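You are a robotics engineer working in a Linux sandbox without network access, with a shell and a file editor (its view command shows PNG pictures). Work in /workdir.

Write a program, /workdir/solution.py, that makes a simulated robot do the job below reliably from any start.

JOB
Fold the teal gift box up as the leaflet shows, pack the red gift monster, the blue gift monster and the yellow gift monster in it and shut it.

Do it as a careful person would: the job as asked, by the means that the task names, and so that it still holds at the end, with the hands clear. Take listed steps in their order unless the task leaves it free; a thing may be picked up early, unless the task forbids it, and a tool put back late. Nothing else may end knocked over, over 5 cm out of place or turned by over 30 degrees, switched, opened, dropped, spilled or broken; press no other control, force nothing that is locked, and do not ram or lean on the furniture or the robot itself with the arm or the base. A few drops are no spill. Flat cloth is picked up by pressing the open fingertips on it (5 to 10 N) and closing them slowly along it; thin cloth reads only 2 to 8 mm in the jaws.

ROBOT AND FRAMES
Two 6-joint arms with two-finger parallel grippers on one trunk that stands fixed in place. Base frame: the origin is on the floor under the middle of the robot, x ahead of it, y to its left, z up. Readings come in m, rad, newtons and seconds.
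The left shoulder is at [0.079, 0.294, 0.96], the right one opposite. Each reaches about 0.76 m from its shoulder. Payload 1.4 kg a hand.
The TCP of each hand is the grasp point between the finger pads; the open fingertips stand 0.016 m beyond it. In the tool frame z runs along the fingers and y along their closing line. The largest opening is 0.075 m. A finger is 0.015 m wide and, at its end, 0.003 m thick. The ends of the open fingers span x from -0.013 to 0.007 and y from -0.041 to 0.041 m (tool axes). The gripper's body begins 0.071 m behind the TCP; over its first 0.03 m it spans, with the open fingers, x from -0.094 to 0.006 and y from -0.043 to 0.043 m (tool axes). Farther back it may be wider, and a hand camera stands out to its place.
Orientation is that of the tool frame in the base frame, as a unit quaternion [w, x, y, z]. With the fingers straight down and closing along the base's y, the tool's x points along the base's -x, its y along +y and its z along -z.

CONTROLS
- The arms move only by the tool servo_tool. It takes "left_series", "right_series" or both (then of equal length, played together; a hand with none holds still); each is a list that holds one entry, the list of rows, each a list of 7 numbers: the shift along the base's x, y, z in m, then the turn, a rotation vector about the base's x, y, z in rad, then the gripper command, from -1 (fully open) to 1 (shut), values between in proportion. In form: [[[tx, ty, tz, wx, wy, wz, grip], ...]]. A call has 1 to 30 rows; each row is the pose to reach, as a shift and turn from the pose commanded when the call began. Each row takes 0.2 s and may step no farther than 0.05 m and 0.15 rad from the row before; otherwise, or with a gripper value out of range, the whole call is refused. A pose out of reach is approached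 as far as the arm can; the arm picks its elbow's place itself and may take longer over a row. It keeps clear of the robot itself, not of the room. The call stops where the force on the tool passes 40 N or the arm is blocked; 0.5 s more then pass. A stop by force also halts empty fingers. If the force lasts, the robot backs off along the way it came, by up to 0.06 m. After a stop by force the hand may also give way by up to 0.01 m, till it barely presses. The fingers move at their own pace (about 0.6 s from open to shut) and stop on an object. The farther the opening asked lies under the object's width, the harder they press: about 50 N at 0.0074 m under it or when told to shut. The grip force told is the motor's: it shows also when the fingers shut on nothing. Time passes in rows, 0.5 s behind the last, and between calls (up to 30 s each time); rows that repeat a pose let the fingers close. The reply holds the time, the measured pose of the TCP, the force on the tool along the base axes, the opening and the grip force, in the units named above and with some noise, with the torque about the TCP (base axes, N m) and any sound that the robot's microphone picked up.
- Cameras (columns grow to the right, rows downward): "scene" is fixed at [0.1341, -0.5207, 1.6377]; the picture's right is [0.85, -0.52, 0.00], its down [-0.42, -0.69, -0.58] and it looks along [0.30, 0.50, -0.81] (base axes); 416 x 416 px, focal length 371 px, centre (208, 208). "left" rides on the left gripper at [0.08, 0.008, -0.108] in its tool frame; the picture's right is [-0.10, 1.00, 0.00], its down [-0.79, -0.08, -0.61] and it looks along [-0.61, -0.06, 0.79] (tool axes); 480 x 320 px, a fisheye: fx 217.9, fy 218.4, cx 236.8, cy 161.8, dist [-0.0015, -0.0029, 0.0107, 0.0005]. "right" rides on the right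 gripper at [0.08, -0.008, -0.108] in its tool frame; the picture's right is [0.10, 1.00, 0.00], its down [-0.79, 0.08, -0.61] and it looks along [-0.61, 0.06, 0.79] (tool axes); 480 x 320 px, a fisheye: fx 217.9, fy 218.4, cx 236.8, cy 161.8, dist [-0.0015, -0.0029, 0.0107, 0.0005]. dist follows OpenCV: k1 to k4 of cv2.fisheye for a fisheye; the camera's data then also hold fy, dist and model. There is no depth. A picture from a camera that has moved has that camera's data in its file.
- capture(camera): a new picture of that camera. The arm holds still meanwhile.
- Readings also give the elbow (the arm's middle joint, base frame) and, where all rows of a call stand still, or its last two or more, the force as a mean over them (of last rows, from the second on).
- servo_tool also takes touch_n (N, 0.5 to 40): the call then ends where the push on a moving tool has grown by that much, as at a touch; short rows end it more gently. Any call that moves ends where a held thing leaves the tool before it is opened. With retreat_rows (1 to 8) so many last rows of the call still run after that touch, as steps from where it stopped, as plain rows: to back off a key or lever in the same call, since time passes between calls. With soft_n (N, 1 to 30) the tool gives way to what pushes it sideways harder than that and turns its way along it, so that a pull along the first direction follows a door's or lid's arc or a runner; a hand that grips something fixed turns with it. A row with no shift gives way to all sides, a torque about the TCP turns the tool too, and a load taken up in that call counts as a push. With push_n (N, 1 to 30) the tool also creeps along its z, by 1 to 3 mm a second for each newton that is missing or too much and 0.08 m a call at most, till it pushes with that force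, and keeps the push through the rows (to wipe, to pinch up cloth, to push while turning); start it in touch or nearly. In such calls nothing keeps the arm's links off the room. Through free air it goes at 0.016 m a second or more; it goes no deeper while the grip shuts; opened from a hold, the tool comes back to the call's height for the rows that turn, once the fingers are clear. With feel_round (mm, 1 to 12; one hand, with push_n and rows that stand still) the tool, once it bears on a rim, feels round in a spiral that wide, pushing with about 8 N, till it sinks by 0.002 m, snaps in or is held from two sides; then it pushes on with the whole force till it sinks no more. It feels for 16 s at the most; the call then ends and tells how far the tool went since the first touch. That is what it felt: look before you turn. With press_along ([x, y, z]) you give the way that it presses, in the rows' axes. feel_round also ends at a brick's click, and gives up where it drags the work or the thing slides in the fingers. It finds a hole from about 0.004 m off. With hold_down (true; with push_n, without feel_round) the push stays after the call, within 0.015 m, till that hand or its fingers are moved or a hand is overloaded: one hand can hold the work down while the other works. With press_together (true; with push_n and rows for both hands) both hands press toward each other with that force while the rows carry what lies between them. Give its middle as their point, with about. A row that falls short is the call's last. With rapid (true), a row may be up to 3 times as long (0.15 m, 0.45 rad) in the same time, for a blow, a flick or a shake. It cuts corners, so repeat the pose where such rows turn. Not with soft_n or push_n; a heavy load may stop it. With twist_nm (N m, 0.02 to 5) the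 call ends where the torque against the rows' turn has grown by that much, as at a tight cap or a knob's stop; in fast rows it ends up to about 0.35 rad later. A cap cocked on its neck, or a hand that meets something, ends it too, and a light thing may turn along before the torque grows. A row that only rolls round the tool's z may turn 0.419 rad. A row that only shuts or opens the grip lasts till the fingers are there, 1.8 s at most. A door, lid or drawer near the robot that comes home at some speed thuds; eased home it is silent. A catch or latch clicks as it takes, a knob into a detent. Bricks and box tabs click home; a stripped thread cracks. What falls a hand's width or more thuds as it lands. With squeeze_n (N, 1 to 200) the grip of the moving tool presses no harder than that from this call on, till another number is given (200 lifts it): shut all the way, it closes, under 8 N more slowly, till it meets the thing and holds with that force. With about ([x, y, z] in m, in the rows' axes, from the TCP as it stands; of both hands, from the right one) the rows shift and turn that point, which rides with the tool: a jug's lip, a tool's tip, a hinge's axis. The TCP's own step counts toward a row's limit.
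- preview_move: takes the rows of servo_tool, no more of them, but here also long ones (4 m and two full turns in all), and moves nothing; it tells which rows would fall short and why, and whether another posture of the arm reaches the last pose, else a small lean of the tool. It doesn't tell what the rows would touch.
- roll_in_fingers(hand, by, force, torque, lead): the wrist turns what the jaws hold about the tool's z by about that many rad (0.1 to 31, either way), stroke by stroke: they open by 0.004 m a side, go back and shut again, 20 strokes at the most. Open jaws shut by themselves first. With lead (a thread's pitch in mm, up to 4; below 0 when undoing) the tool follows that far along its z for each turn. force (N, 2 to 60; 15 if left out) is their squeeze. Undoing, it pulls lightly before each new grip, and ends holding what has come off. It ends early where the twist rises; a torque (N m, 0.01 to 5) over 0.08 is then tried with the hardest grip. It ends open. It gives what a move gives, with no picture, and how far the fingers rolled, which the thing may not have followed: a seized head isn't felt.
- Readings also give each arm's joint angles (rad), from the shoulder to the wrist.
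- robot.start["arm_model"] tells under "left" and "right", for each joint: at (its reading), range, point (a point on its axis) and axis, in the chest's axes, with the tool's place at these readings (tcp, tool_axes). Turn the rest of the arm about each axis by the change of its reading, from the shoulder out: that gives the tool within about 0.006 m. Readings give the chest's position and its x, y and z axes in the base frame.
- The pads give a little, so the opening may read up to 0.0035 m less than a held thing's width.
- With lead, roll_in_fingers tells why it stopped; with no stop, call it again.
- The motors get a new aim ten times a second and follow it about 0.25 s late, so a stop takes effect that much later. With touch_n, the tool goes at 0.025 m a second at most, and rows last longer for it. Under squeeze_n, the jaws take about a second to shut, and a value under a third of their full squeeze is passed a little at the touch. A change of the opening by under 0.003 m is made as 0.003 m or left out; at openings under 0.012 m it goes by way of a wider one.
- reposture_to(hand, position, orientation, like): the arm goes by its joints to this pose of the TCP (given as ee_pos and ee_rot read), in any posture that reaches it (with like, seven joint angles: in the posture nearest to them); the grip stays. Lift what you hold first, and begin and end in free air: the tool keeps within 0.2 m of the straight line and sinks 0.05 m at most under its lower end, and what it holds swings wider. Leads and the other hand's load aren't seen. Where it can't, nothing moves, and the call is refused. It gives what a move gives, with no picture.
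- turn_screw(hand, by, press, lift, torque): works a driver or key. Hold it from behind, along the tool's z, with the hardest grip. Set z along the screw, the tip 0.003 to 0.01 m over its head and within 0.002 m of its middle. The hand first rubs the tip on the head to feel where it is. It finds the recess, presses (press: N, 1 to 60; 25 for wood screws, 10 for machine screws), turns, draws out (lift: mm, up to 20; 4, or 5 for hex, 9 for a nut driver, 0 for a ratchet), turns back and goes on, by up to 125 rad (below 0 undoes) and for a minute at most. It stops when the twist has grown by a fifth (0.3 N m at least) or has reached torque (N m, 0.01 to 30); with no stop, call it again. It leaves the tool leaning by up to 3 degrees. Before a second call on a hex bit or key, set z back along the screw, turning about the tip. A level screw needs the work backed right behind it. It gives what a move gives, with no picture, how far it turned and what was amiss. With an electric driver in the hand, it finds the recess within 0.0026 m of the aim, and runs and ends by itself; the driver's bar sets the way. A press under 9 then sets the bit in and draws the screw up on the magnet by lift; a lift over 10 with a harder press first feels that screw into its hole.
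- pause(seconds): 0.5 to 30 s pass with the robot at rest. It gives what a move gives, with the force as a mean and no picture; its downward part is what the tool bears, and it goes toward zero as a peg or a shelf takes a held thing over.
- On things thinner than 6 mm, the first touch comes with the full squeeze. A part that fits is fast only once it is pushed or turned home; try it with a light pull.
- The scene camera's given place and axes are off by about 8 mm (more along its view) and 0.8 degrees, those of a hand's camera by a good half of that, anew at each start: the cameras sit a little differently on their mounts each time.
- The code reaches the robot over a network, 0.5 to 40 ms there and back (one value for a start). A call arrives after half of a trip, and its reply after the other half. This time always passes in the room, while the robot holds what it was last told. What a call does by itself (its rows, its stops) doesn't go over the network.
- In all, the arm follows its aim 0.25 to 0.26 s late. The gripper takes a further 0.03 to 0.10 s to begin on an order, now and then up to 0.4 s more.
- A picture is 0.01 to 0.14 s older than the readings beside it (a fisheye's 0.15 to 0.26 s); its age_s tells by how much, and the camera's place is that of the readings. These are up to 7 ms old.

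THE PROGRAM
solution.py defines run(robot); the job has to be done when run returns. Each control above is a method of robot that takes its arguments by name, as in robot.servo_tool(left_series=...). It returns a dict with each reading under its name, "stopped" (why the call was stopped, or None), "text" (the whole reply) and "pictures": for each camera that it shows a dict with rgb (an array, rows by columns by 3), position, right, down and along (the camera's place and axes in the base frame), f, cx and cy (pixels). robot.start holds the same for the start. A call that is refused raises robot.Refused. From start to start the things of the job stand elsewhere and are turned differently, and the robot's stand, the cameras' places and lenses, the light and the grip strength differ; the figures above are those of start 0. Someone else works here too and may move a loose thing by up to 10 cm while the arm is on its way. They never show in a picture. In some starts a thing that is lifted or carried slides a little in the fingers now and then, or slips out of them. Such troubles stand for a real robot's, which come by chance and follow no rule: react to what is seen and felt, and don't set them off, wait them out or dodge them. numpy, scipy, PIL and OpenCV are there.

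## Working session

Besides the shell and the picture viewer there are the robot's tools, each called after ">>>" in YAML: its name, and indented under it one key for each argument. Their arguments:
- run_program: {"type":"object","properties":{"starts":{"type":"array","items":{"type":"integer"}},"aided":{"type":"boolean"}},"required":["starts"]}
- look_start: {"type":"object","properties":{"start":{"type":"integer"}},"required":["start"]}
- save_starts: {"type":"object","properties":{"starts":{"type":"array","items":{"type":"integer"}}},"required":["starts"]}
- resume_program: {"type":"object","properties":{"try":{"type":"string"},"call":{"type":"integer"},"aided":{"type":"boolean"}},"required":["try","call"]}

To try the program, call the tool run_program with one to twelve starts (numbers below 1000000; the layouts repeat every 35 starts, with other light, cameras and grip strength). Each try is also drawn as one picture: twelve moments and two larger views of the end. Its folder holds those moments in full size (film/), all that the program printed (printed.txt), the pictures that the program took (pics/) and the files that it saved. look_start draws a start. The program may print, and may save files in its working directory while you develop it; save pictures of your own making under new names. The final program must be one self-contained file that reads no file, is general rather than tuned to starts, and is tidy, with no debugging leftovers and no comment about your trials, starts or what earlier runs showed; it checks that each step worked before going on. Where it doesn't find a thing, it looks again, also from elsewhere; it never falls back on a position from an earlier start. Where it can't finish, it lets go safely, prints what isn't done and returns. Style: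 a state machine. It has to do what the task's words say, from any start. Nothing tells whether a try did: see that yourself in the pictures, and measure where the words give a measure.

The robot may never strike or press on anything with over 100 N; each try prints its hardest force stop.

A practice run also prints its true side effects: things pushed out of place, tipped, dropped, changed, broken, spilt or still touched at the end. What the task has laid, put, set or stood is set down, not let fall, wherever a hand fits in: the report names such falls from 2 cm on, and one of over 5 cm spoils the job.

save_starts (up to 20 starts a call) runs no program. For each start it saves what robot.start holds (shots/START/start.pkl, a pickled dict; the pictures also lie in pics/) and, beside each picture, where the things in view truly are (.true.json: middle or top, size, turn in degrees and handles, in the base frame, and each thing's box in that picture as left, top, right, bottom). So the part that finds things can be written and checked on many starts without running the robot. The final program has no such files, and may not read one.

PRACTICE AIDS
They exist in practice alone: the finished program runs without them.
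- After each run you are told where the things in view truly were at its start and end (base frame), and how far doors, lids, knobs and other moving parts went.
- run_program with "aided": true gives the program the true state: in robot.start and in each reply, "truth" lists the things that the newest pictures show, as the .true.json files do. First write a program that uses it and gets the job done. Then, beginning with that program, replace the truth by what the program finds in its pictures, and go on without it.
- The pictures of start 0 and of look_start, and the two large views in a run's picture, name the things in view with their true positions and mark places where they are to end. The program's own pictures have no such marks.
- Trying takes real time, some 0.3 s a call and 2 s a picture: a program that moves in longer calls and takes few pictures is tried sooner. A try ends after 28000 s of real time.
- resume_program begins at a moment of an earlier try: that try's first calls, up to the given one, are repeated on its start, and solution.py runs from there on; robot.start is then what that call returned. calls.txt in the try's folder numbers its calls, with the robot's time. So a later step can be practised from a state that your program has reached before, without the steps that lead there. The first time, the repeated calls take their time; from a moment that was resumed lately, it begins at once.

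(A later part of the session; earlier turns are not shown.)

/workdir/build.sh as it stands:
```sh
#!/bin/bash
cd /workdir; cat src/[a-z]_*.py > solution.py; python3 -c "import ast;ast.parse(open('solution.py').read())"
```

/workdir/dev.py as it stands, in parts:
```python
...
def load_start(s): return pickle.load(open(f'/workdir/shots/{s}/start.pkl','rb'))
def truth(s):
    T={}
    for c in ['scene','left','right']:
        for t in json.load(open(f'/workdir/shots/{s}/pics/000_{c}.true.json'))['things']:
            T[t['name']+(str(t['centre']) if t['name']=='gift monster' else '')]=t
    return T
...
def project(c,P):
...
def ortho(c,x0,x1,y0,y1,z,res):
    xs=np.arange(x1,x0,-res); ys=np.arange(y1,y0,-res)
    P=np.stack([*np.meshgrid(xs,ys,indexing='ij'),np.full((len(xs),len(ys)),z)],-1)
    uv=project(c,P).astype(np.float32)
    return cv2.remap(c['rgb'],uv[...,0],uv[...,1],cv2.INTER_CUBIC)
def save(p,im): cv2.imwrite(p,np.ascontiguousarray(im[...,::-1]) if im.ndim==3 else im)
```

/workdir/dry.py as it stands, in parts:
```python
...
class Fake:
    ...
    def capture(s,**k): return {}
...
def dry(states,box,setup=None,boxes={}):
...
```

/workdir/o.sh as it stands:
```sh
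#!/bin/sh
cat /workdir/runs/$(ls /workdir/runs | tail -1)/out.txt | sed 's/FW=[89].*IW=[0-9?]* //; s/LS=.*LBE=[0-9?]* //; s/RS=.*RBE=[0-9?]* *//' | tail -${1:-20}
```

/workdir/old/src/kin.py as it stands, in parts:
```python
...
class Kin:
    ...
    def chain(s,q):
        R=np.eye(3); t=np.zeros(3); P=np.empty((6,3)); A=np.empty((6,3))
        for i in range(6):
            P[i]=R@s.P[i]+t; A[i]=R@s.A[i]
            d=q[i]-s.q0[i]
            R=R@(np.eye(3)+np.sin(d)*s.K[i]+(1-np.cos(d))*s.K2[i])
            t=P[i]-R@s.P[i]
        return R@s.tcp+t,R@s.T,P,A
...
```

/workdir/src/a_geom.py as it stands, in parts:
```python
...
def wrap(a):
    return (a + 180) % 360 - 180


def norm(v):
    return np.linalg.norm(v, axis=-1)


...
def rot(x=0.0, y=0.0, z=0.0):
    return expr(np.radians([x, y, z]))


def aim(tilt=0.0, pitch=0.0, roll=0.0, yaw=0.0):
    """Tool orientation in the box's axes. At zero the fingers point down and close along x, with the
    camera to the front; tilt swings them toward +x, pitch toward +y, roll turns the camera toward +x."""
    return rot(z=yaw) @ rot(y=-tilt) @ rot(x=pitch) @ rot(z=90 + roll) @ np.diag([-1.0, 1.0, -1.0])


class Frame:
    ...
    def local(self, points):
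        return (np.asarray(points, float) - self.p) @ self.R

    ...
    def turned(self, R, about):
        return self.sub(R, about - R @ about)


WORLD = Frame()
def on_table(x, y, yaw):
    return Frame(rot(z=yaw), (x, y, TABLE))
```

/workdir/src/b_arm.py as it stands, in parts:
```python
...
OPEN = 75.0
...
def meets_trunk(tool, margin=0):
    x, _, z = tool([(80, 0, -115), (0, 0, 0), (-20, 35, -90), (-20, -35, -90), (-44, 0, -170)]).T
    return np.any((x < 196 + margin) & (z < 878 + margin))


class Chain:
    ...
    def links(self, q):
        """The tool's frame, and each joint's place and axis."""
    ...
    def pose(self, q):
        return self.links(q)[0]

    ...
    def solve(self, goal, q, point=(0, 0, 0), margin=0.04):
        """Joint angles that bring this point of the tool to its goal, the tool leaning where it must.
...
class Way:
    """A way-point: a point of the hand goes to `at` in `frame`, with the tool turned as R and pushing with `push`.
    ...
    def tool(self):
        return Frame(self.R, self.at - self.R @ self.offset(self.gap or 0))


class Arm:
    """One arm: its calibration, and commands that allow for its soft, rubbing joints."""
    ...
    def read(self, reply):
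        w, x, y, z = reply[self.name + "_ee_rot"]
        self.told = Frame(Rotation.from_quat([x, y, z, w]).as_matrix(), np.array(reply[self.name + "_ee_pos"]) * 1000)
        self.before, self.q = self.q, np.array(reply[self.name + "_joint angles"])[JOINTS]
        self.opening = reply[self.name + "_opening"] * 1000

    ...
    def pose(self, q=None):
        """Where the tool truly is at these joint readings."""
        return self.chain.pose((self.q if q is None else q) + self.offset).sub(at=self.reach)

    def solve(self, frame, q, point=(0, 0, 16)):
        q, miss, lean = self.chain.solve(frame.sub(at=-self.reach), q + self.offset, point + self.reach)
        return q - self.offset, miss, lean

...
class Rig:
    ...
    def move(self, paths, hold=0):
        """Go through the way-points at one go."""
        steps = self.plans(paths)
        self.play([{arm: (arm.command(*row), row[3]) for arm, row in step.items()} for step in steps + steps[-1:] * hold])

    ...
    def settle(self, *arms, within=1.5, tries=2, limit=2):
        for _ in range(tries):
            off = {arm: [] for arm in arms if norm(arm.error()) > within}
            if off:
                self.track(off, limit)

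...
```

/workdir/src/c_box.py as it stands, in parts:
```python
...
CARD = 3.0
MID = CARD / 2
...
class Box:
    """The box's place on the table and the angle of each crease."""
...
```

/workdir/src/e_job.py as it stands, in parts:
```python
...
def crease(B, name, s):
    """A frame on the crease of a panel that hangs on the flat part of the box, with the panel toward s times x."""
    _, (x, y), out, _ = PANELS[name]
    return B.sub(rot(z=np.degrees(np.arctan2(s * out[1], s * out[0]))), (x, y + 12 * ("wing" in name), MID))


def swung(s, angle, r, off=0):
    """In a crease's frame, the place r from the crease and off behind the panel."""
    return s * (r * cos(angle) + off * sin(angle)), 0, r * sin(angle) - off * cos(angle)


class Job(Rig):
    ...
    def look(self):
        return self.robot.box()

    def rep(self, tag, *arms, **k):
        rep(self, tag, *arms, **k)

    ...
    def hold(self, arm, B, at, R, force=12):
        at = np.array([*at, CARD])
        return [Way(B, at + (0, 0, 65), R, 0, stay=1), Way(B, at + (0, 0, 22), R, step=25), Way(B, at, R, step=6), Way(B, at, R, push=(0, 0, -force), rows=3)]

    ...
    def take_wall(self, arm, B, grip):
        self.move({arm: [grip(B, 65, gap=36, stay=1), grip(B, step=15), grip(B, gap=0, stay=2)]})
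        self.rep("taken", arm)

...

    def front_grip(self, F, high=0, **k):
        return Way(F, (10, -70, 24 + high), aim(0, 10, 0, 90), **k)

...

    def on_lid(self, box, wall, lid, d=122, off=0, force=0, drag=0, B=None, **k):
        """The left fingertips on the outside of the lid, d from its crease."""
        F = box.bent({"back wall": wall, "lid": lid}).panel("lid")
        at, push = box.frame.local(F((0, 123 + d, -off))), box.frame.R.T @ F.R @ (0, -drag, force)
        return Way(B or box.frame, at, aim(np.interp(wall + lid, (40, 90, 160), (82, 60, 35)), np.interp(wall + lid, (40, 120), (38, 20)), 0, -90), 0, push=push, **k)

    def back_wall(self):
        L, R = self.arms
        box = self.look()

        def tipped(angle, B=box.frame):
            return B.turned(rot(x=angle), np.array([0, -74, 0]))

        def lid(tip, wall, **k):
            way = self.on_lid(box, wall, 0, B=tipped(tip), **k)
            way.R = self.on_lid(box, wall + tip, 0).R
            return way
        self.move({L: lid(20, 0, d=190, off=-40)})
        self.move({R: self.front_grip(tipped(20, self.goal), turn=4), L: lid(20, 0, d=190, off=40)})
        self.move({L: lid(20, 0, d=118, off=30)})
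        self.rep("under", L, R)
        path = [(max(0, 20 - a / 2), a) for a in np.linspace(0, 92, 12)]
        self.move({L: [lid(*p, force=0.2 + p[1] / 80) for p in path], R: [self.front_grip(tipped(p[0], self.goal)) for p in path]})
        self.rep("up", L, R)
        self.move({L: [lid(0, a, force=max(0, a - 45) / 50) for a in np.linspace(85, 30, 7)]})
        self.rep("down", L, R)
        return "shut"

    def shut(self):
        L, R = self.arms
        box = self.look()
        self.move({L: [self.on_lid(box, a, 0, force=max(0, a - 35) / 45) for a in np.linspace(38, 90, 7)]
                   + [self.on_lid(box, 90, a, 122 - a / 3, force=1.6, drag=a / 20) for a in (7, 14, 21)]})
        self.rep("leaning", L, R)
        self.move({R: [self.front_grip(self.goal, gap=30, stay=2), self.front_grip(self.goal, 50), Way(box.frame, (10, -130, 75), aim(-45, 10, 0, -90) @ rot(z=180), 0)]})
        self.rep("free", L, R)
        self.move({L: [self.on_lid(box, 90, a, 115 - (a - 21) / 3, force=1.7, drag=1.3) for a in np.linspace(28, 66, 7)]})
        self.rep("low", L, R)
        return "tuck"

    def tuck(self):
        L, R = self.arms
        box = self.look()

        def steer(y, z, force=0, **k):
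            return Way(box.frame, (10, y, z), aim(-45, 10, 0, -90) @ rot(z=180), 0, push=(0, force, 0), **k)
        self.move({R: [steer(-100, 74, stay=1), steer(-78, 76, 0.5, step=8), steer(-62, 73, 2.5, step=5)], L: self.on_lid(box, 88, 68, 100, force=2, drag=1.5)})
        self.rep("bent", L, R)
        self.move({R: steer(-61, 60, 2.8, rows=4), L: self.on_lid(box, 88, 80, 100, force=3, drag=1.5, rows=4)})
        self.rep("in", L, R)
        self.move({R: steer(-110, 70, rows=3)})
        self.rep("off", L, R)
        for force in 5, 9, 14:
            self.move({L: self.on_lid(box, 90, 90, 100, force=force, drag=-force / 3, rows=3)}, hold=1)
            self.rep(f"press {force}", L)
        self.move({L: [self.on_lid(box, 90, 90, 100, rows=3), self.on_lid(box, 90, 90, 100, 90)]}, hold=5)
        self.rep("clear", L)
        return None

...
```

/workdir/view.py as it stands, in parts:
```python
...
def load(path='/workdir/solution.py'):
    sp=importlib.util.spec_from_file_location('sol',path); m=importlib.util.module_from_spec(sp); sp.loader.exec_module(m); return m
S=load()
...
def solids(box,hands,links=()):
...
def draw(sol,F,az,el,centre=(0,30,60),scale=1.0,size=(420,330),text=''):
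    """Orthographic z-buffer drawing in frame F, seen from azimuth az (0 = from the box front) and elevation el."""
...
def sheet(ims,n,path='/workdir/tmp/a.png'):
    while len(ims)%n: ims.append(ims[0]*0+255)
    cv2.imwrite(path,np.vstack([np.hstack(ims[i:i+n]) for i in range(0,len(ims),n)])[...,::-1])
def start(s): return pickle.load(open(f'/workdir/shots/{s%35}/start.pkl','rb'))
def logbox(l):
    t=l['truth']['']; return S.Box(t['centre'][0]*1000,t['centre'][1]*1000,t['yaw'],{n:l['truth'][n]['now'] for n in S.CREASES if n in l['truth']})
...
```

```bash
cd /workdir && ls runs/057_start13/film runs/057_start13/pics && cat > tmp/t3.py <<'E'
import sys; sys.path.insert(0,'/workdir')
from view import *
import glob
log=pickle.load(open('runs/057_start13/log.pkl','rb')); l=log[-1]; st=start(13); arms=[S.Arm(n,st) for n in ('left','right')]
for a in arms: a.read(l['r']); a.offset=l['arms'][a.name]['offset']; a.reach=l['arms'][a.name]['reach']; print(np.degrees(a.q).round(), a.chain.links(a.q)[1].round().tolist())
b=logbox(l); sol=solids(b,[(a.pose(),a.opening) for a in arms],[a.chain.links(a.q)[1][[1,2,3,4,5]] for a in arms])
ims=[draw(sol,b.frame,*v,centre=(0,30,150),scale=0.55) for v in ((-90,10),(0,89))]
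im=cv2.imread(sorted(glob.glob('runs/057_start13/film/*'))[-1])[...,::-1]; ims.append(cv2.resize(im,(420,330)))
sheet(ims,3)
E
python3 tmp/t3.py
```

```text
runs/057_start13/film:
00_249s.png
01_249s.png
02_264s.png
03_264s.png
04_264s.png
05_264s.png
06_279s.png
07_279s.png
08_279s.png
09_279s.png
10_290s.png
11_290s.png
104 {'right_ee_pos': [0.355, 0.0499, 0.8493], 'right_ee_rot': [0.117, -0.017, 0.993, 0.011], 'right_wrist_force': [-0.6, 0.1, -0.2], 'right_wrist_torque': [0.0, -0.07, -0.01], 'right_opening': 0.036, 'right_finger_force': 0.0, 'right_joint angles': [0.86, 0.752, 0.0, 1.293, 0.923, 1.731, 0.813], 'right_elbow': [0.191, -0.1481, 1.153], "right joints allow a turn about the tool's z of": [1.222, -2.967]} [49. 44. 74. 54. 99. 47.]
105 {'right_ee_pos': [0.5304, 0.107, 0.7615], 'right_ee_rot': [0.228, 0.048, 0.937, 0.258], 'right_wrist_force': [-0.9, -1.5, 3.9], 'right_wrist_torque': [-0.03, 0.05, -0.02], 'right_opening': 0.0, 'right_finger_force': 39.4, 'right_joint angles': [0.637, 1.161, 0.0, 1.072, 0.211, 1.468, 0.775], 'right_elbow': [0.271, -0.144, 1.065], "right joints allow a turn about the tool's z of": [1.222, -2.793]} [37. 67. 60. 13. 85. 44.]ls: cannot access 'runs/057_start13/pics': No such file or directory
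```

```bash
cd /workdir && cat > tmp/t3.py <<'E'
import sys; sys.path.insert(0,'/workdir')
from view import *
import glob
log=pickle.load(open('runs/057_start13/log.pkl','rb')); l=log[-1]; st=start(13); arms=[S.Arm(n,st) for n in ('left','right')]
for a in arms: a.read(l['r']); a.offset=l['arms'][a.name]['offset']; a.reach=l['arms'][a.name]['reach']; print(np.degrees(a.q).round(), a.chain.links(a.q)[1].round().tolist())
b=logbox(l); sol=solids(b,[(a.pose(),a.opening) for a in arms],[a.chain.links(a.q)[1][[1,2,3,4,5]] for a in arms])
ims=[draw(sol,b.frame,*v,centre=(0,30,150),scale=0.55) for v in ((-90,10),(0,89))]
im=cv2.imread(sorted(glob.glob('runs/057_start13/film/*'))[-1])[...,::-1]; ims.append(cv2.resize(im,(420,330)))
sheet(ims,3)
E
python3 tmp/t3.py
```

```text
[ -3.  21. 111.  27.  35.   3.] [[60.0, 300.0, 919.0], [80.0, 301.0, 960.0], [176.0, 306.0, 1206.0], [396.0, 317.0, 1084.0], [459.0, 321.0, 1028.0], [431.0, 290.0, 995.0]]
[  49.   55.   70.   60.   85. -117.] [[60.0, -300.0, 919.0], [73.0, -285.0, 960.0], [214.0, -122.0, 1113.0], [367.0, 57.0, 1022.0], [389.0, 82.0, 945.0], [360.0, 52.0, 913.0]]
```

View /workdir/tmp/a.png

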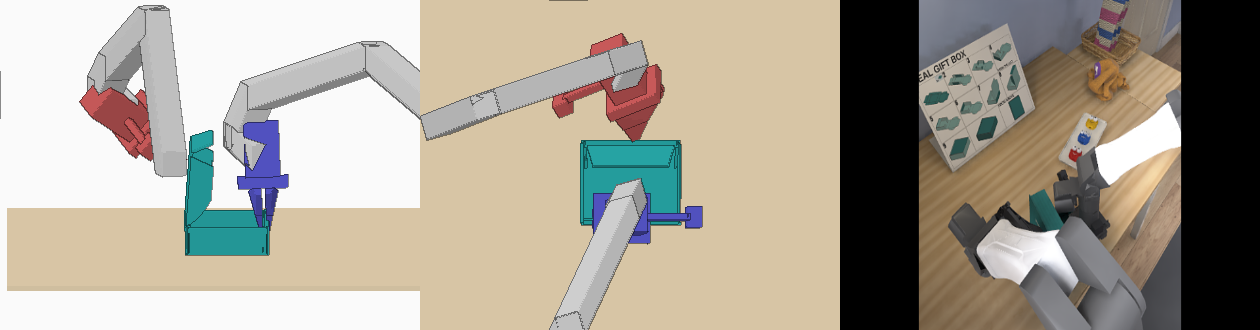

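```bash
cd /workdir && cat > tmp/t3.py <<'E'
import sys; sys.path.insert(0,'/workdir')
from dev import *
out=[]
for s in range(35):
    st=load_start(s)
    for cam in ('right','left'):
        c=st['pictures'][cam]; c={k:(np.array(v) if isinstance(v,list) else v) for k,v in c.items()}
        for t in json.load(open(f'shots/{s}/pics/000_{cam}.true.json'))['things']:
            if t['name']=='gift monster':
                d=np.linalg.norm(t['centre']-c['position']); out.append((d,s,cam,t,c))
out.sort(key=lambda o:o[0]); ims=[]
print(out[0][3])
for d,s,cam,t,c in out[:16]:
    u,v=project(c,t['centre']).astype(int); im=cv2.copyMakeBorder(c['rgb'],40,40,40,40,0)[v:v+80,u:u+80]
    ims.append(cv2.resize(im,(160,160),interpolation=cv2.INTER_CUBIC))
save('tmp/a.png',np.vstack([np.hstack(ims[:8]),np.hstack(ims[8:])]))
E
python3 tmp/t3.py
```

```text
{'name': 'gift monster', 'centre': [0.261, -0.129, 0.759], 'size': [0.045, 0.048, 0.03], 'yaw': 25.0, 'tilt': 3, 'foot_top_z': [0.743, 0.775], 'box': [201, 10, 251, 53]}Traceback (most recent call last):
  File "/workdir/tmp/t3.py", line 15, in <module>
    ims.append(cv2.resize(im,(160,160),interpolation=cv2.INTER_CUBIC))
               ~~~~~~~~~~^^^^^^^^^^^^^^^^^^^^^^^^^^^^^^^^^^^^^^^^^^^^
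cv2.error: OpenCV(4.12.0) /io/opencv/modules/imgproc/src/resize.cpp:4208: error: (-215:Assertion failed) !ssize.empty() in function 'resize'
```

```bash
cd /workdir && sed -i 's/d=np.linalg.norm(t\[.centre.\]-c\[.position.\]); out.append((d,s,cam,t,c))/d=np.linalg.norm(t["centre"]-c["position"]); u,v=project(c,t["centre"]); out+=[(d,s,cam,t,c)]*int(30<u<450 and 25<v<300)/' tmp/t3.py && python3 tmp/t3.py && grep -h -o '"name": "gift monster"[^}]*' shots/*/pics/000_scene.true.json | grep -o '"size[^]]*]\|"tilt": [0-9]*\|"foot_top_z[^]]*]' | sort | uniq -c; python3 -c "
import json,collections
c=collections.Counter()
for s in range(35):
    T=json.load(open(f'/workdir/shots/{s}/pics/000_scene.true.json'))['things']; tr=[t for t in T if t['name']=='gift tray']
    for t in T:
        if t['name']=='gift monster': c[(tuple(t['size']),t.get('tilt'),tuple(t['foot_top_z']),round(t['yaw']-tr[0]['yaw']) if tr else None)]+=1
print(c)"
```

```text
{'name': 'gift monster', 'centre': [0.261, -0.129, 0.759], 'size': [0.045, 0.048, 0.03], 'yaw': 25.0, 'tilt': 3, 'foot_top_z': [0.743, 0.775], 'box': [201, 10, 251, 53]}
     35 "foot_top_z": [0.742, 0.778]
     35 "foot_top_z": [0.743, 0.775]
     35 "foot_top_z": [0.743, 0.778]
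     35 "size": [0.045, 0.048, 0.033]
     35 "size": [0.045, 0.048, 0.03]
     35 "size": [0.046, 0.048, 0.033]
     35 "tilt": 2
     70 "tilt": 3
Counter({((0.045, 0.048, 0.033), 2, (0.743, 0.778), 0): 25, ((0.045, 0.048, 0.03), 3, (0.743, 0.775), 0): 25, ((0.046, 0.048, 0.033), 3, (0.742, 0.778), 0): 25, ((0.045, 0.048, 0.033), 2, (0.743, 0.778), None): 10, ((0.045, 0.048, 0.03), 3, (0.743, 0.775), None): 10, ((0.046, 0.048, 0.033), 3, (0.742, 0.778), None): 10})
```

View /workdir/tmp/a.png

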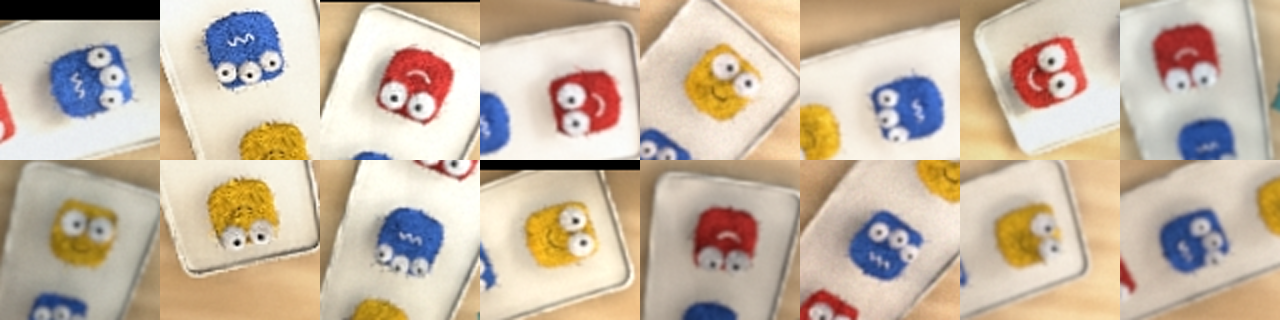

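```bash
cd /workdir && python3 - <<'E'
p='src/e_job.py'; s=open(p).read()
a=s.index("    def front_grip(self"); b=s.index("    def on_lid(self")
s=s[:a]+'''    def carry(self, goal):
        """The left hand takes the box by its left side to another place."""
        L = self.left

        def grip(F, high=0, **k):
            return Way(F, (-89.5, 20, 26 + high), aim(), **k)
        B = self.look().frame
        self.take_wall(L, B, grip)
        self.move({L: [grip(B, 10, step=5), grip(goal, 10, step=15, turn=6), grip(goal, step=5), grip(goal, gap=36, stay=2), grip(goal, 70)]})
        self.rep("carried", L)

    def flap(self):
        L, R = self.arms
        self.move({R: Way(WORLD, (400, -120, 880), aim(-20, 20, yaw=-90))})
        self.carry(on_table(390, 110, -5))
        box = self.look()
        B = box.frame

        def grip(F, high=0, **k):
            return Way(F, (89.5, -12, 27 + high), aim(0, 30), **k)

        def tipped(angle):
            return B.turned(rot(x=angle), np.array([0, -74, 0]))

        def hinge(tip, wall):
            return crease(tipped(tip).turned(rot(x=wall), np.array([0, 74, MID])), "lid flap", -1)

        def edge(tip, wall, angle, r=22, **k):
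            return Way(hinge(tip, wall), swung(-1, angle, r), aim(90 - angle, 25), **({"turn": 12} | k))

        def under(out, low, **k):
            return Way(hinge(18, 0), (-out, 0, -low), aim(76, 25), OPEN, 1, **k)
        self.move({L: edge(18, 0, 40, 150, gap=60)})
        self.take_wall(R, B, grip)
        self.move({R: grip(tipped(18), turn=4, stay=1)})
        self.rep("tipped", R, F=B)
        self.move({L: [under(75, 26, stay=1), under(22, 32, step=15, stay=1), edge(18, 0, 12, gap=0, finger=1, rows=5, stay=2)]})
        self.rep("edge", L, F=B)
        path = [(max(0, 18 - a / 2), a, 12 - a / 9) for a in np.linspace(7, 88, 12)]
        self.move({L: [edge(*p) for p in path], R: [grip(tipped(p[0])) for p in path]})
        self.rep("wall up", L, R, F=B)
        self.move({L: [edge(0, 88 - 64 * k, 2 + 118 * k) for k in np.linspace(0, 1, 15)[1:]]})
        self.rep("flap in", L, R, F=B)
        self.move({L: [edge(0, 30, 100), edge(0, 35, 80), edge(0, 36, 72, gap=60, rows=3, stay=1), edge(0, 36, 72, 80), self.on_lid(box, 36, 0, 220, -90)],
                   R: []})
        self.move({R: [grip(B, gap=36, stay=2), grip(B, 80)]})
        self.rep("off", L, R, F=B)
        return "pack"

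    def pack(self):
        L, R = self.arms
        self.robot.capture(camera="scene")
        toys = sorted((t for n, t in self.robot.truth.items() if n.startswith("gift monster")), key=lambda t: -t["centre"][1])
        for toy, spot in zip(toys, ((-40, 32), (36, 32), (-40, -24))):
            x, y, _ = np.array(toy["centre"]) * 1000
            radial = np.degrees(np.arctan2(y + 300, x - 60))
            T, B = on_table(x, y, radial - 90 + wrap(4 * (toy["yaw"] - radial)) / 4), self.look().frame
            lean = 35

            def take(high, **k):
                return Way(T, (0, 0, 17 + high), aim(0, lean), point=(-3, 0, 6), **k)

            def put(high, **k):
                return Way(B, (*spot, 17 + high), aim(0, lean, 0, -12), point=(-3, 0, 6), **k)
            self.move({R: [take(80, gap=OPEN, stay=2), take(30, stay=1)]})
            self.settle(R)
            self.move({R: [take(3, step=10), take(3, gap=36, rows=4, stay=2)]})
            self.rep("taken", R, F=T)
            self.move({R: [take(90, step=25), put(90, stay=1), put(45, step=20, stay=1)]})
            self.settle(R)
            self.move({R: put(1, step=10, stay=1)})
            self.rep("put", R)
            self.move({R: [put(1, gap=60, stay=2), put(90, step=25)]})
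            print([(np.round(B.local(np.array(t["centre"]) * 1000)), t["tilt"]) for n, t in self.robot.truth.items() if n.startswith("gift monster")])
        return "shut"

'''+s[b:]
a=s.index("    def back_wall(self"); b=s.index("    def tuck(self")
s=s[:a]+'''    def shut(self):
        L, R = self.arms
        box = self.look()
        B, start, holder = box.frame, box.angles["back wall"], aim(-38, 0, 0, -90)
        self.move({L: [self.on_lid(box, start, 0, 190, 30), self.on_lid(box, start, 0, 118, 25)], R: self.hold(R, B, (35, -2), holder, 6)})
        self.rep("ready", L, R)
        self.move({L: [self.on_lid(box, a, 0, force=max(0, a - 35) / 45) for a in np.linspace(start, 90, 7)]
                   + [self.on_lid(box, 90, a, 122 - a / 3, force=1.6, drag=a / 22) for a in (7, 14, 21, 27)]})
        self.rep("leaning", L, R)
        self.move({R: [Way(B, (35, -2, CARD), holder, rows=2), Way(B, (35, -45, 65), holder, step=20), Way(B, (10, -130, 75), aim(-45, 10, 0, -90))]})
        self.rep("free", L, R)
        self.move({L: [self.on_lid(box, 90, a, 113 - (a - 27) / 3, force=1.7, drag=1.3) for a in np.linspace(33, 66, 6)]})
        self.rep("low", L, R)
        return "tuck"

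'''+s[b:]
s=s.replace("aim(-45, 10, 0, -90) @ rot(z=180)","aim(-45, 10, 0, -90)")
open(p,'w').write(s)
E
sh build.sh; cat > tmp/t.py <<'E'
import sys; sys.path.insert(0,'/workdir')
from dry import *
T={'left side':89,'right side':89,'left front ear':90,'right front ear':90,'left back ear':91,'right back ear':91,'front wall':90,'wall top':83,'inner wall':97,'left lid wing':94,'right lid wing':94}
b=S.Box(340,130,-90,T); c=S.Box(392,105,-8,T|{'lid flap':62,'back wall':38})
def setup(j):
    old=j.carry
    def cc(g): old(g); j.robot.b=c
    j.carry=cc; j.robot.truth={f'gift monster{i}':dict(centre=[.573+.02*i,-.158-.078*i,.76],yaw=-166,tilt=0) for i in range(3)}
f=dry(['flap','pack','shut','tuck'],b,setup)
print(sorted(f.close)[:3], sorted(f.tray)[:12:2])
E
python3 tmp/t.py | grep -v '^\[(array'
```

```text
time 106 closest (36, 2, 0, 'bent') tray (2, 'right', 4, 'leaning') table (44, 'right', 4, 'leaning')
[(36, 2, 0, 'bent'), (39, 2, 0, 'bent'), (41, 2, 0, 'bent')] [(2, 'right', 4, 'leaning'), (2, 'right', 4, 'put'), (2, 'right', 4, 'put'), (2, 'right', 4, 'ready'), (2, 'right', 4, 'ready'), (2, 'right', 4, 'ready')]
```

```bash
cd /workdir && python3 - <<'E'
p='src/e_job.py'; s=open(p).read()
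s=s.replace("Way(F, (89.5, -12, 27 + high), aim(0, 30), **k)","Way(F, (89.5, -20, 24 + high), aim(0, 35), **k)")
s=s.replace("aim(-38, 0, 0, -90)","aim(-27, 8, 0, -90)").replace("(35, -2), holder","(12, -8), holder").replace("Way(B, (35, -2, CARD), holder, rows=2), Way(B, (35, -45, 65), holder, step=20)","Way(B, (12, -8, CARD), holder, rows=2), Way(B, (12, -40, 70), holder, step=20), Way(B, (12, -100, 80), holder)")
s=s.replace("for a in (7, 14, 21, 27)]","for a in (7, 14, 21)]").replace("113 - (a - 27) / 3, force=1.7, drag=1.3) for a in np.linspace(33, 66, 6)","115 - (a - 21) / 3, force=1.7, drag=1.3) for a in np.linspace(28, 66, 7)")
open(p,'w').write(s)
E
sh build.sh; python3 tmp/t.py | grep -v '^\[(array'
```

```text
time 106 closest (36, 2, 0, 'bent') tray (10, 'right', 4, 'leaning') table (34, 'right', 6, 'taken')
[(36, 2, 0, 'bent'), (39, 2, 0, 'bent'), (41, 2, 0, 'bent')] [(10, 'right', 4, 'leaning'), (10, 'right', 4, 'put'), (10, 'right', 4, 'put'), (10, 'right', 4, 'ready'), (10, 'right', 4, 'ready'), (10, 'right', 4, 'ready')]
```

>>> resume_program:
  try: "055_start13"
  call: 110
  aided: true

```text
start 13: the program ran to its end; ended at 276 s after 7 calls; force stops 0; side effects: gift pack right side is still touched; picture: runs/058_start13/film.png
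truly, at the start (base frame, m): teal gift box middle [0.441, 0.059, 0.741], turned -70.0 degrees; gift monster middle [0.573, -0.158, 0.76], turned -166.0 degrees; teal gift box inside top [0.442, 0.059, 0.743], turned -70.0 degrees; gift monster middle [0.593, -0.237, 0.759], turned -166.0 degrees; gift monster middle [0.613, -0.314, 0.76], turned -166.0 degrees; teal gift box inner wall middle [0.296, 0.005, 0.741], turned to -0.0 degrees (shut 90.0, open 0.0); teal gift box wall top middle [0.322, 0.015, 0.741], turned to -0.0 degrees (shut 90.0, open 0.0); teal gift box left front ear middle [0.308, 0.131, 0.741], turned to -0.0 degrees (shut 90.0, open 0.0); teal gift box front wall middle [0.348, 0.025, 0.741], turned to -0.0 degrees (shut 90.0, open 0.0); teal gift box right front ear middle [0.386, -0.082, 0.741], turned to -0.0 degrees (shut 90.0, open 0.0); teal gift box left side middle [0.401, 0.165, 0.741], turned to 0.0 degrees (shut 90.0, open 0.0); teal gift box right side middle [0.48, -0.048, 0.741], turned to 0.0 degrees (shut 90.0, open 0.0); gift tray middle [0.593, -0.236, 0.745], turned -166.0 degrees; teal gift box left back ear middle [0.494, 0.199, 0.741], turned to 0.0 degrees (shut 90.0, open 0.0); teal gift box back wall middle [0.533, 0.093, 0.741], turned to -0.0 degrees (shut 90.0, open 0.0); teal gift box right back ear middle [0.572, -0.014, 0.741], turned to 0.0 degrees (shut 90.0, open 0.0)
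truly, at the end (base frame, m): teal gift box middle [0.379, 0.113, 0.768], turned -5.0 degrees; gift monster middle [0.573, -0.158, 0.76], turned -166.0 degrees; teal gift box inside top [0.379, 0.114, 0.77], turned -5.0 degrees; gift monster middle [0.593, -0.237, 0.759], turned -166.0 degrees; gift monster middle [0.613, -0.314, 0.76], turned -166.0 degrees; teal gift box right side middle [0.467, 0.098, 0.789], turned to 90.8 degrees (shut 90.0, open 0.0); teal gift box lid flap middle [0.403, 0.381, 0.849], turned to 0.2 degrees (shut 90.0, open 0.0); teal gift box inner wall middle [0.373, 0.041, 0.772], turned to 96.5 degrees (shut 90.0, open 0.0); teal gift box front wall middle [0.372, 0.035, 0.769], turned to 89.5 degrees (shut 90.0, open 0.0); teal gift box wall top middle [0.373, 0.03, 0.793], turned to 82.6 degrees (shut 90.0, open 0.0); teal gift box right back ear middle [0.446, 0.167, 0.81], turned to 91.2 degrees (shut 90.0, open 0.0); teal gift box lid middle [0.396, 0.296, 0.823], turned to -0.1 degrees (shut 90.0, open 0.0); teal gift box right lid wing middle [0.479, 0.287, 0.84], turned to 94.9 degrees (shut 90.0, open 0.0); teal gift box left lid wing middle [0.313, 0.301, 0.844], turned to 94.2 degrees (shut 90.0, open 0.0); teal gift box back wall middle [0.388, 0.207, 0.797], turned to -1.0 degrees (shut 90.0, open 0.0); teal gift box left side middle [0.29, 0.113, 0.793], turned to 90.3 degrees (shut 90.0, open 0.0)
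truly, parts that move: teal gift box inner wall turns from 90 (shut) to 0 (open) degrees: -0 at the start, -0 to 96.5 on the way, 96.5 at the end; teal gift box wall top turns from 90 (shut) to 0 (open) degrees: -0 at the start, -0 to 82.7 on the way, 82.6 at the end; teal gift box left front ear turns from 90 (shut) to 0 (open) degrees: -0 at the start, -0 to -0 on the way, -0 at the end; teal gift box front wall turns from 90 (shut) to 0 (open) degrees: -0 at the start, -0 to 89.5 on the way, 89.5 at the end; teal gift box right front ear turns from 90 (shut) to 0 (open) degrees: -0 at the start, -0 to -0 on the way, -0 at the end; teal gift box left side turns from 90 (shut) to 0 (open) degrees: 0 at the start, 0 to 90.4 on the way, 90.3 at the end; teal gift box right side turns from 90 (shut) to 0 (open) degrees: 0 at the start, 0 to 91.5 on the way, 90.8 at the end; teal gift box left back ear turns from 90 (shut) to 0 (open) degrees: 0 at the start, 0 to 91.3 on the way, 91.2 at the end
```

```bash
cd /workdir && ./o.sh 50 | sed 's/LLW=9.?* RLW=9.?*//; s/array//g'
```

```text
resume (0.0, '/workdir/runs/055_start13/ck_110_250.70.pkl')
drift [np.float64(0.0), np.float64(0.0)]
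== flap after call 110 t=250.7
112 taken: L tip(-91 16 24) err(-1 -4 -2) F(-0 0 2) g2.0 | box [337 128 742] -91 t0 
113 carried: L tip(-77 13 96) err(6 -0 0) F(-1 0 0) g36.0 | box [385 117 742] -5 t0 
115 taken: R tip(90 -22 18) err(-4 -1 -6) F(-0 -1 2) g2.0 | box [381 118 744] -5 t1 
116 tipped: R tip(87 -32 35) err(-2 -2 -4) F(-0 -1 3) g2.0 | box [379 112 767] -5 t17 
   ODD 117 stopped in row 6 (left hand): the arm was blocked; the commanded pose is now the measured one {'the left forearm leant on something, up to 19 N': '', 'stops so far': 1, 'stopped in row 6 (left hand)': 'the arm was blocked; the commanded pose is now the measured one'}
, in send
    raise Halt(f"the move was cut short ({trouble})")
<run_path>.Halt: the move was cut short (stopped in row 6 (left hand): the arm was blocked; the commanded pose is now the measured one)

117 box [379 113 768] -5 t18 
```

```bash
cd /workdir && cat > tmp/t3.py <<'E'
import sys; sys.path.insert(0,'/workdir')
from view import *
import glob
run=sorted(glob.glob('runs/*'))[-1]
log=pickle.load(open(run+'/log.pkl','rb')); l=log[-1]; st=start(13); arms=[S.Arm(n,st) for n in ('left','right')]
for a in arms: a.read(l['r']); a.offset=l['arms'][a.name]['offset']; a.reach=l['arms'][a.name]['reach']; print(np.degrees(a.q).round(),np.degrees(l['arms'][a.name]['goal']).round(), a.chain.links(a.q)[1].round().tolist(),a.pose().p.round())
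b=logbox(l); sol=solids(b,[(a.pose(),a.opening) for a in arms],[a.chain.links(a.q)[1][[1,2,3,4,5]] for a in arms])
ims=[draw(sol,b.frame,*v,centre=(0,200,150),scale=0.5) for v in ((-90,10),(0,89))]
im=cv2.imread(sorted(glob.glob(run+'/film/*'))[-1])[...,::-1]; ims.append(cv2.resize(im,(420,330)))
sheet(ims,3)
E
python3 tmp/t3.py
```

```text
[-39.  51.  74.  81.  33. -44.] [-35.  47.  86.  70.  30. -40.] [[60.0, 300.0, 919.0], [76.0, 312.0, 960.0], [236.0, 441.0, 1125.0], [419.0, 588.0, 1032.0], [422.0, 589.0, 948.0], [406.0, 539.0, 948.0]] [405. 429. 874.]
[ 35.  51.  88.   2.  54. -38.] [ 35.  51.  88.   1.  53. -38.] [[60.0, -300.0, 919.0], [77.0, -289.0, 960.0], [245.0, -172.0, 1126.0], [415.0, -54.0, 982.0], [479.0, -9.0, 950.0], [457.0, 1.0, 903.0]] [468.  65. 785.]
```

```bash
cd /workdir && cat > tmp/t4.py <<'E'
import sys; sys.path.insert(0,'/workdir')
from dev import *
import glob
ims=[]
for s in (13,0,7,21,30):
    c=load_start(s)['pictures']['scene']; c={k:(np.array(v) if isinstance(v,list) else v) for k,v in c.items()}
    im=c['rgb'].copy()
    for y,col in ((.5,(255,0,0)),(.6,(0,200,0)),(.7,(0,0,255))):
        p=project(c,[(x,y,.74) for x in np.linspace(.2,.9,15)]).astype(int)
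        for q in p: cv2.circle(im,tuple(q),1,col,-1)
    ims.append(im)
ims.append(cv2.resize(cv2.imread(sorted(glob.glob('runs/058_start13/film/*'))[-1])[...,::-1],(416,416)))
save('tmp/a.png',np.vstack([np.hstack(ims[:3]),np.hstack(ims[3:])]))
E
python3 tmp/t4.py
```

```text
(no output)
```

View /workdir/tmp/a.png

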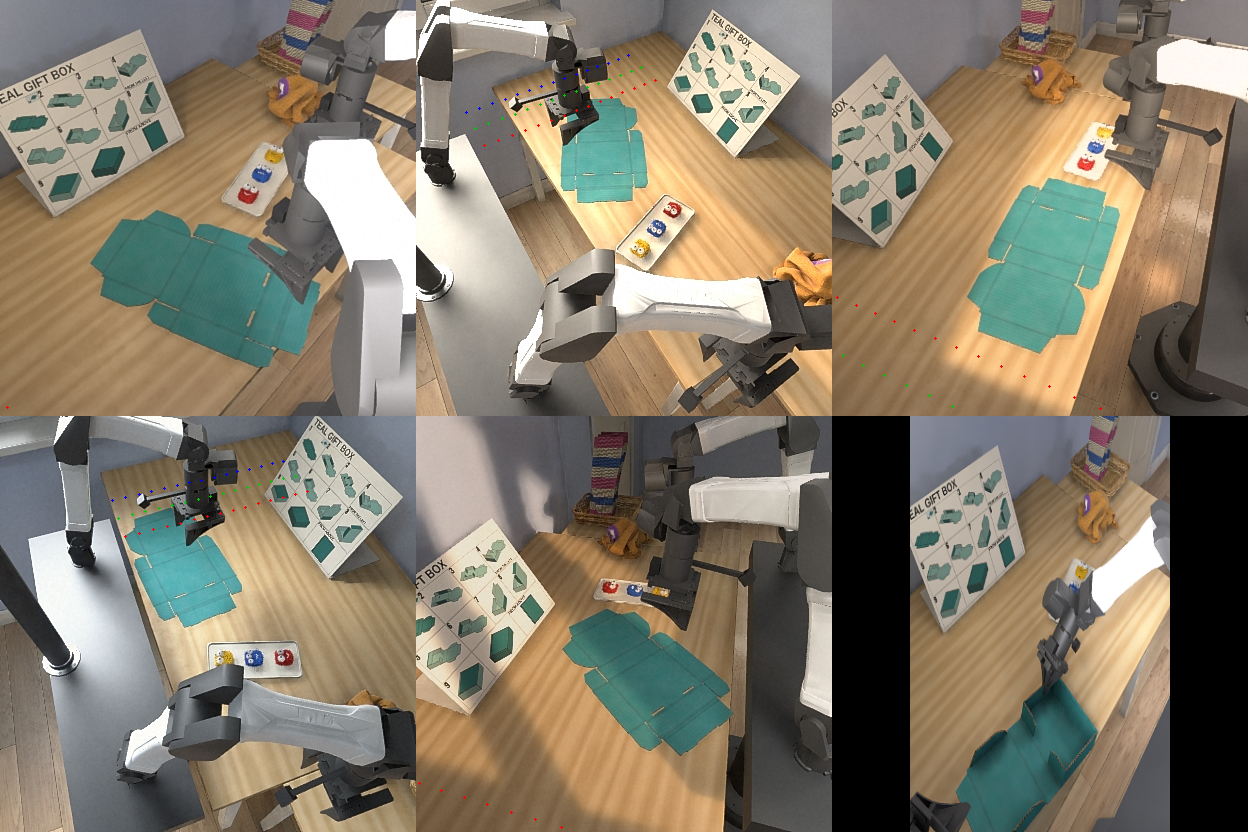

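```bash
cd /workdir && cat > tmp/t4.py <<'E'
import sys; sys.path.insert(0,'/workdir')
from dev import *
ims=[]
for s in (13,0,7,21,30,3):
    c=load_start(s)['pictures']['left']; c={k:(np.array(v) if isinstance(v,list) else v) for k,v in c.items()}
    im=c['rgb'].copy()
    for y,col in ((.5,(255,0,0)),(.6,(0,200,0)),(.7,(0,0,255))):
        p=project(c,[(x,y,.74) for x in np.linspace(.2,.9,15)]).astype(int)
        for q in p: cv2.circle(im,tuple(q),1,col,-1)
    ims.append(im[:,:420]); print(s,load_start(s)['pictures']['scene']['position'])
save('tmp/a.png',np.vstack([np.hstack(ims[:3]),np.hstack(ims[3:])]))
E
python3 tmp/t4.py
```

```text
13 [0.1558 0.4024 1.5365]
0 [ 0.1341 -0.5207  1.6377]
7 [0.312  0.7593 1.5341]
21 [ 0.1343 -0.5225  1.7024]
30 [0.2826 0.6831 1.4465]
3 [-0.0709  0.6009  1.4361]
```

View /workdir/tmp/a.png

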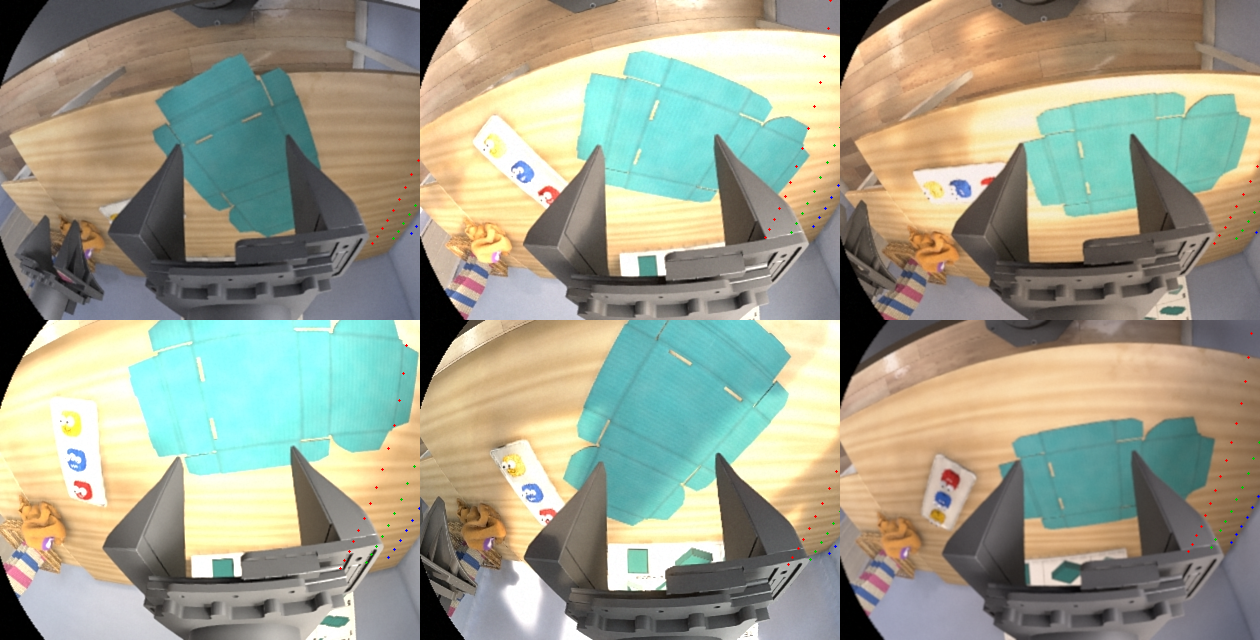

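```bash
cd /workdir && cat > tmp/t4.py <<'E'
import sys; sys.path.insert(0,'/workdir')
from dev import *
ims=[]
for s in range(35):
    c=load_start(s)['pictures']['left']; c={k:(np.array(v) if isinstance(v,list) else v) for k,v in c.items()}
    im=ortho(c,0.1,0.9,0.4,1.1,0.74,0.005)[:160,:140].copy()
    for y in (.6,.7,.8,.9): im[::4,int(round((1.1-y)/.005))]=(255,0,0) if y in (.6,.8) else (0,0,255)
    cv2.putText(im,str(s),(2,12),0,.45,(0,255,0),1); im[:,-1]=0; ims.append(im)
ims.append(ims[0]*0)
save('tmp/a.png',np.vstack([np.hstack(ims[i:i+9]) for i in range(0,36,9)]))
E
python3 tmp/t4.py
```

```text
(no output)
```

View /workdir/tmp/a.png

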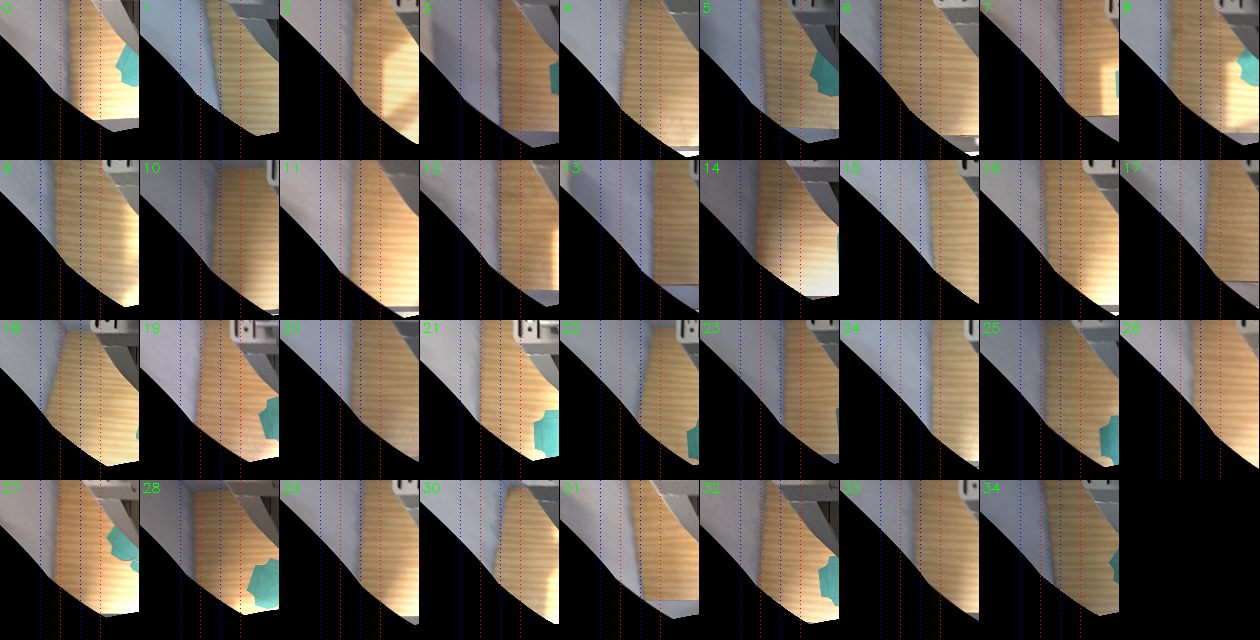

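```bash
cd /workdir && cat > tmp/t4.py <<'E'
import sys; sys.path.insert(0,'/workdir')
from view import *
L=S.Arm('left',start(13))
def show(w,q):
    q,m,l=L.solve(w.tool(),q); P=L.chain.links(q)[1]
    return q,f'{np.degrees(q).round().astype(int)[2:]} {round(m)}/{round(l)} y{P[:,1].max():.0f} z{P[3:,2].min()-740:.0f}{"T" if S.meets_trunk(w.tool()) else ""}'
for nm,at,R in (('front',(0,-70,24),S.aim(0,35,0,-90)),('front20',(0,-70,24),S.aim(0,20,0,-90)),('side',(-89.5,20,24),S.aim(0,35)),('side20',(-89.5,0,24),S.aim(0,20))):
  for pose in ((390,110,0),(430,170,0),(430,170,-20)):
    q,o=show(S.Way(S.on_table(340,130,-90),at,R,0),L.q); out=[o]
    for a in (0,45,90):
        q,o=show(S.Way(S.on_table(*pose).turned(S.rot(x=-a),np.array([0,74,0])),at,R,0),q); out.append(o)
    print(nm,pose,*out,sep=' | ')
E
python3 tmp/t4.py
```

```text
front | (390, 110, 0) | [149   3  59 -59] 0/0 y300 z170 | [117   4 114  39] 0/0 y300 z170 | [147 -25  67  43] 0/0 y300 z222 | [150 -86  17  77] 0/4 y387 z154
front | (430, 170, 0) | [149   3  59 -59] 0/0 y300 z170 | [121  -1 108  29] 0/0 y300 z170 | [138 -17  57  33] 0/0 y300 z222 | [136 -86  10  84] 0/1 y445 z147
front | (430, 170, -20) | [149   3  59 -59] 0/0 y300 z170 | [130 -10  97   9] 0/0 y300 z170 | [123   6  42   9] 0/0 y300 z222 | [ 74  86   4 -42] 0/4 y466 z128
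front20 | (390, 110, 0) | [141  14  74 -53] 0/0 y300 z177 | [103  25 103  38] 0/0 y300 z177 | [131  -1  55  33] 0/0 y300 z227 | [140 -86   4  81] 0/2 y396 z146
front20 | (430, 170, 0) | [141  14  74 -53] 0/0 y300 z177 | [104  22 100  28] 0/0 y300 z177 | [120  11  49  21] 0/0 y300 z227 | [ 86  86   4 -49] 0/3 y477 z123
front20 | (430, 170, -20) | [141  14  74 -53] 0/0 y300 z177 | [112  16  93   9] 0/0 y300 z177 | [101  38  42  -6] 0/0 y300 z227 | [ 70  86  12 -38] 0/16 y462 z151
side | (390, 110, 0) | [151 -17 101  16] 0/0 y300 z170 | [113  52 109 116] 1/19 y300 z175 | [139  29  80 105] 0/0 y300 z192 | [131  34  39  59] 0/0 y394 z102
side | (430, 170, 0) | [151 -17 101  16] 0/0 y300 z170 | [114  49 116 116] 0/9 y300 z173 | [130  33  80  90] 0/0 y300 z192 | [112  52  43  48] 0/0 y461 z101
side | (430, 170, -20) | [151 -17 101  16] 0/0 y300 z170 | [123  35 125 100] 0/0 y300 z170 | [116  42  81  66] 0/0 y323 z192 | [75 83 53 32] 0/0 y476 z95
side20 | (390, 110, 0) | [140   6  96  16] 0/0 y300 z177 | [118  43 100 116] 0/14 y300 z177 | [141  24  65  99] 0/0 y300 z184 | [123  51  29  41] 0/0 y414 z67
side20 | (430, 170, 0) | [140   6  96  16] 0/0 y300 z177 | [118  42 106 116] 0/3 y300 z177 | [130  33  65  84] 0/0 y329 z184 | [103  71  35  32] 0/0 y483 z64
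side20 | (430, 170, -20) | [140   6  96  16] 0/0 y300 z177 | [125  33 110  93] 0/0 y300 z177 | [110  50  68  60] 0/0 y352 z184 | [78 86 45 28] 0/10 y494 z89
```

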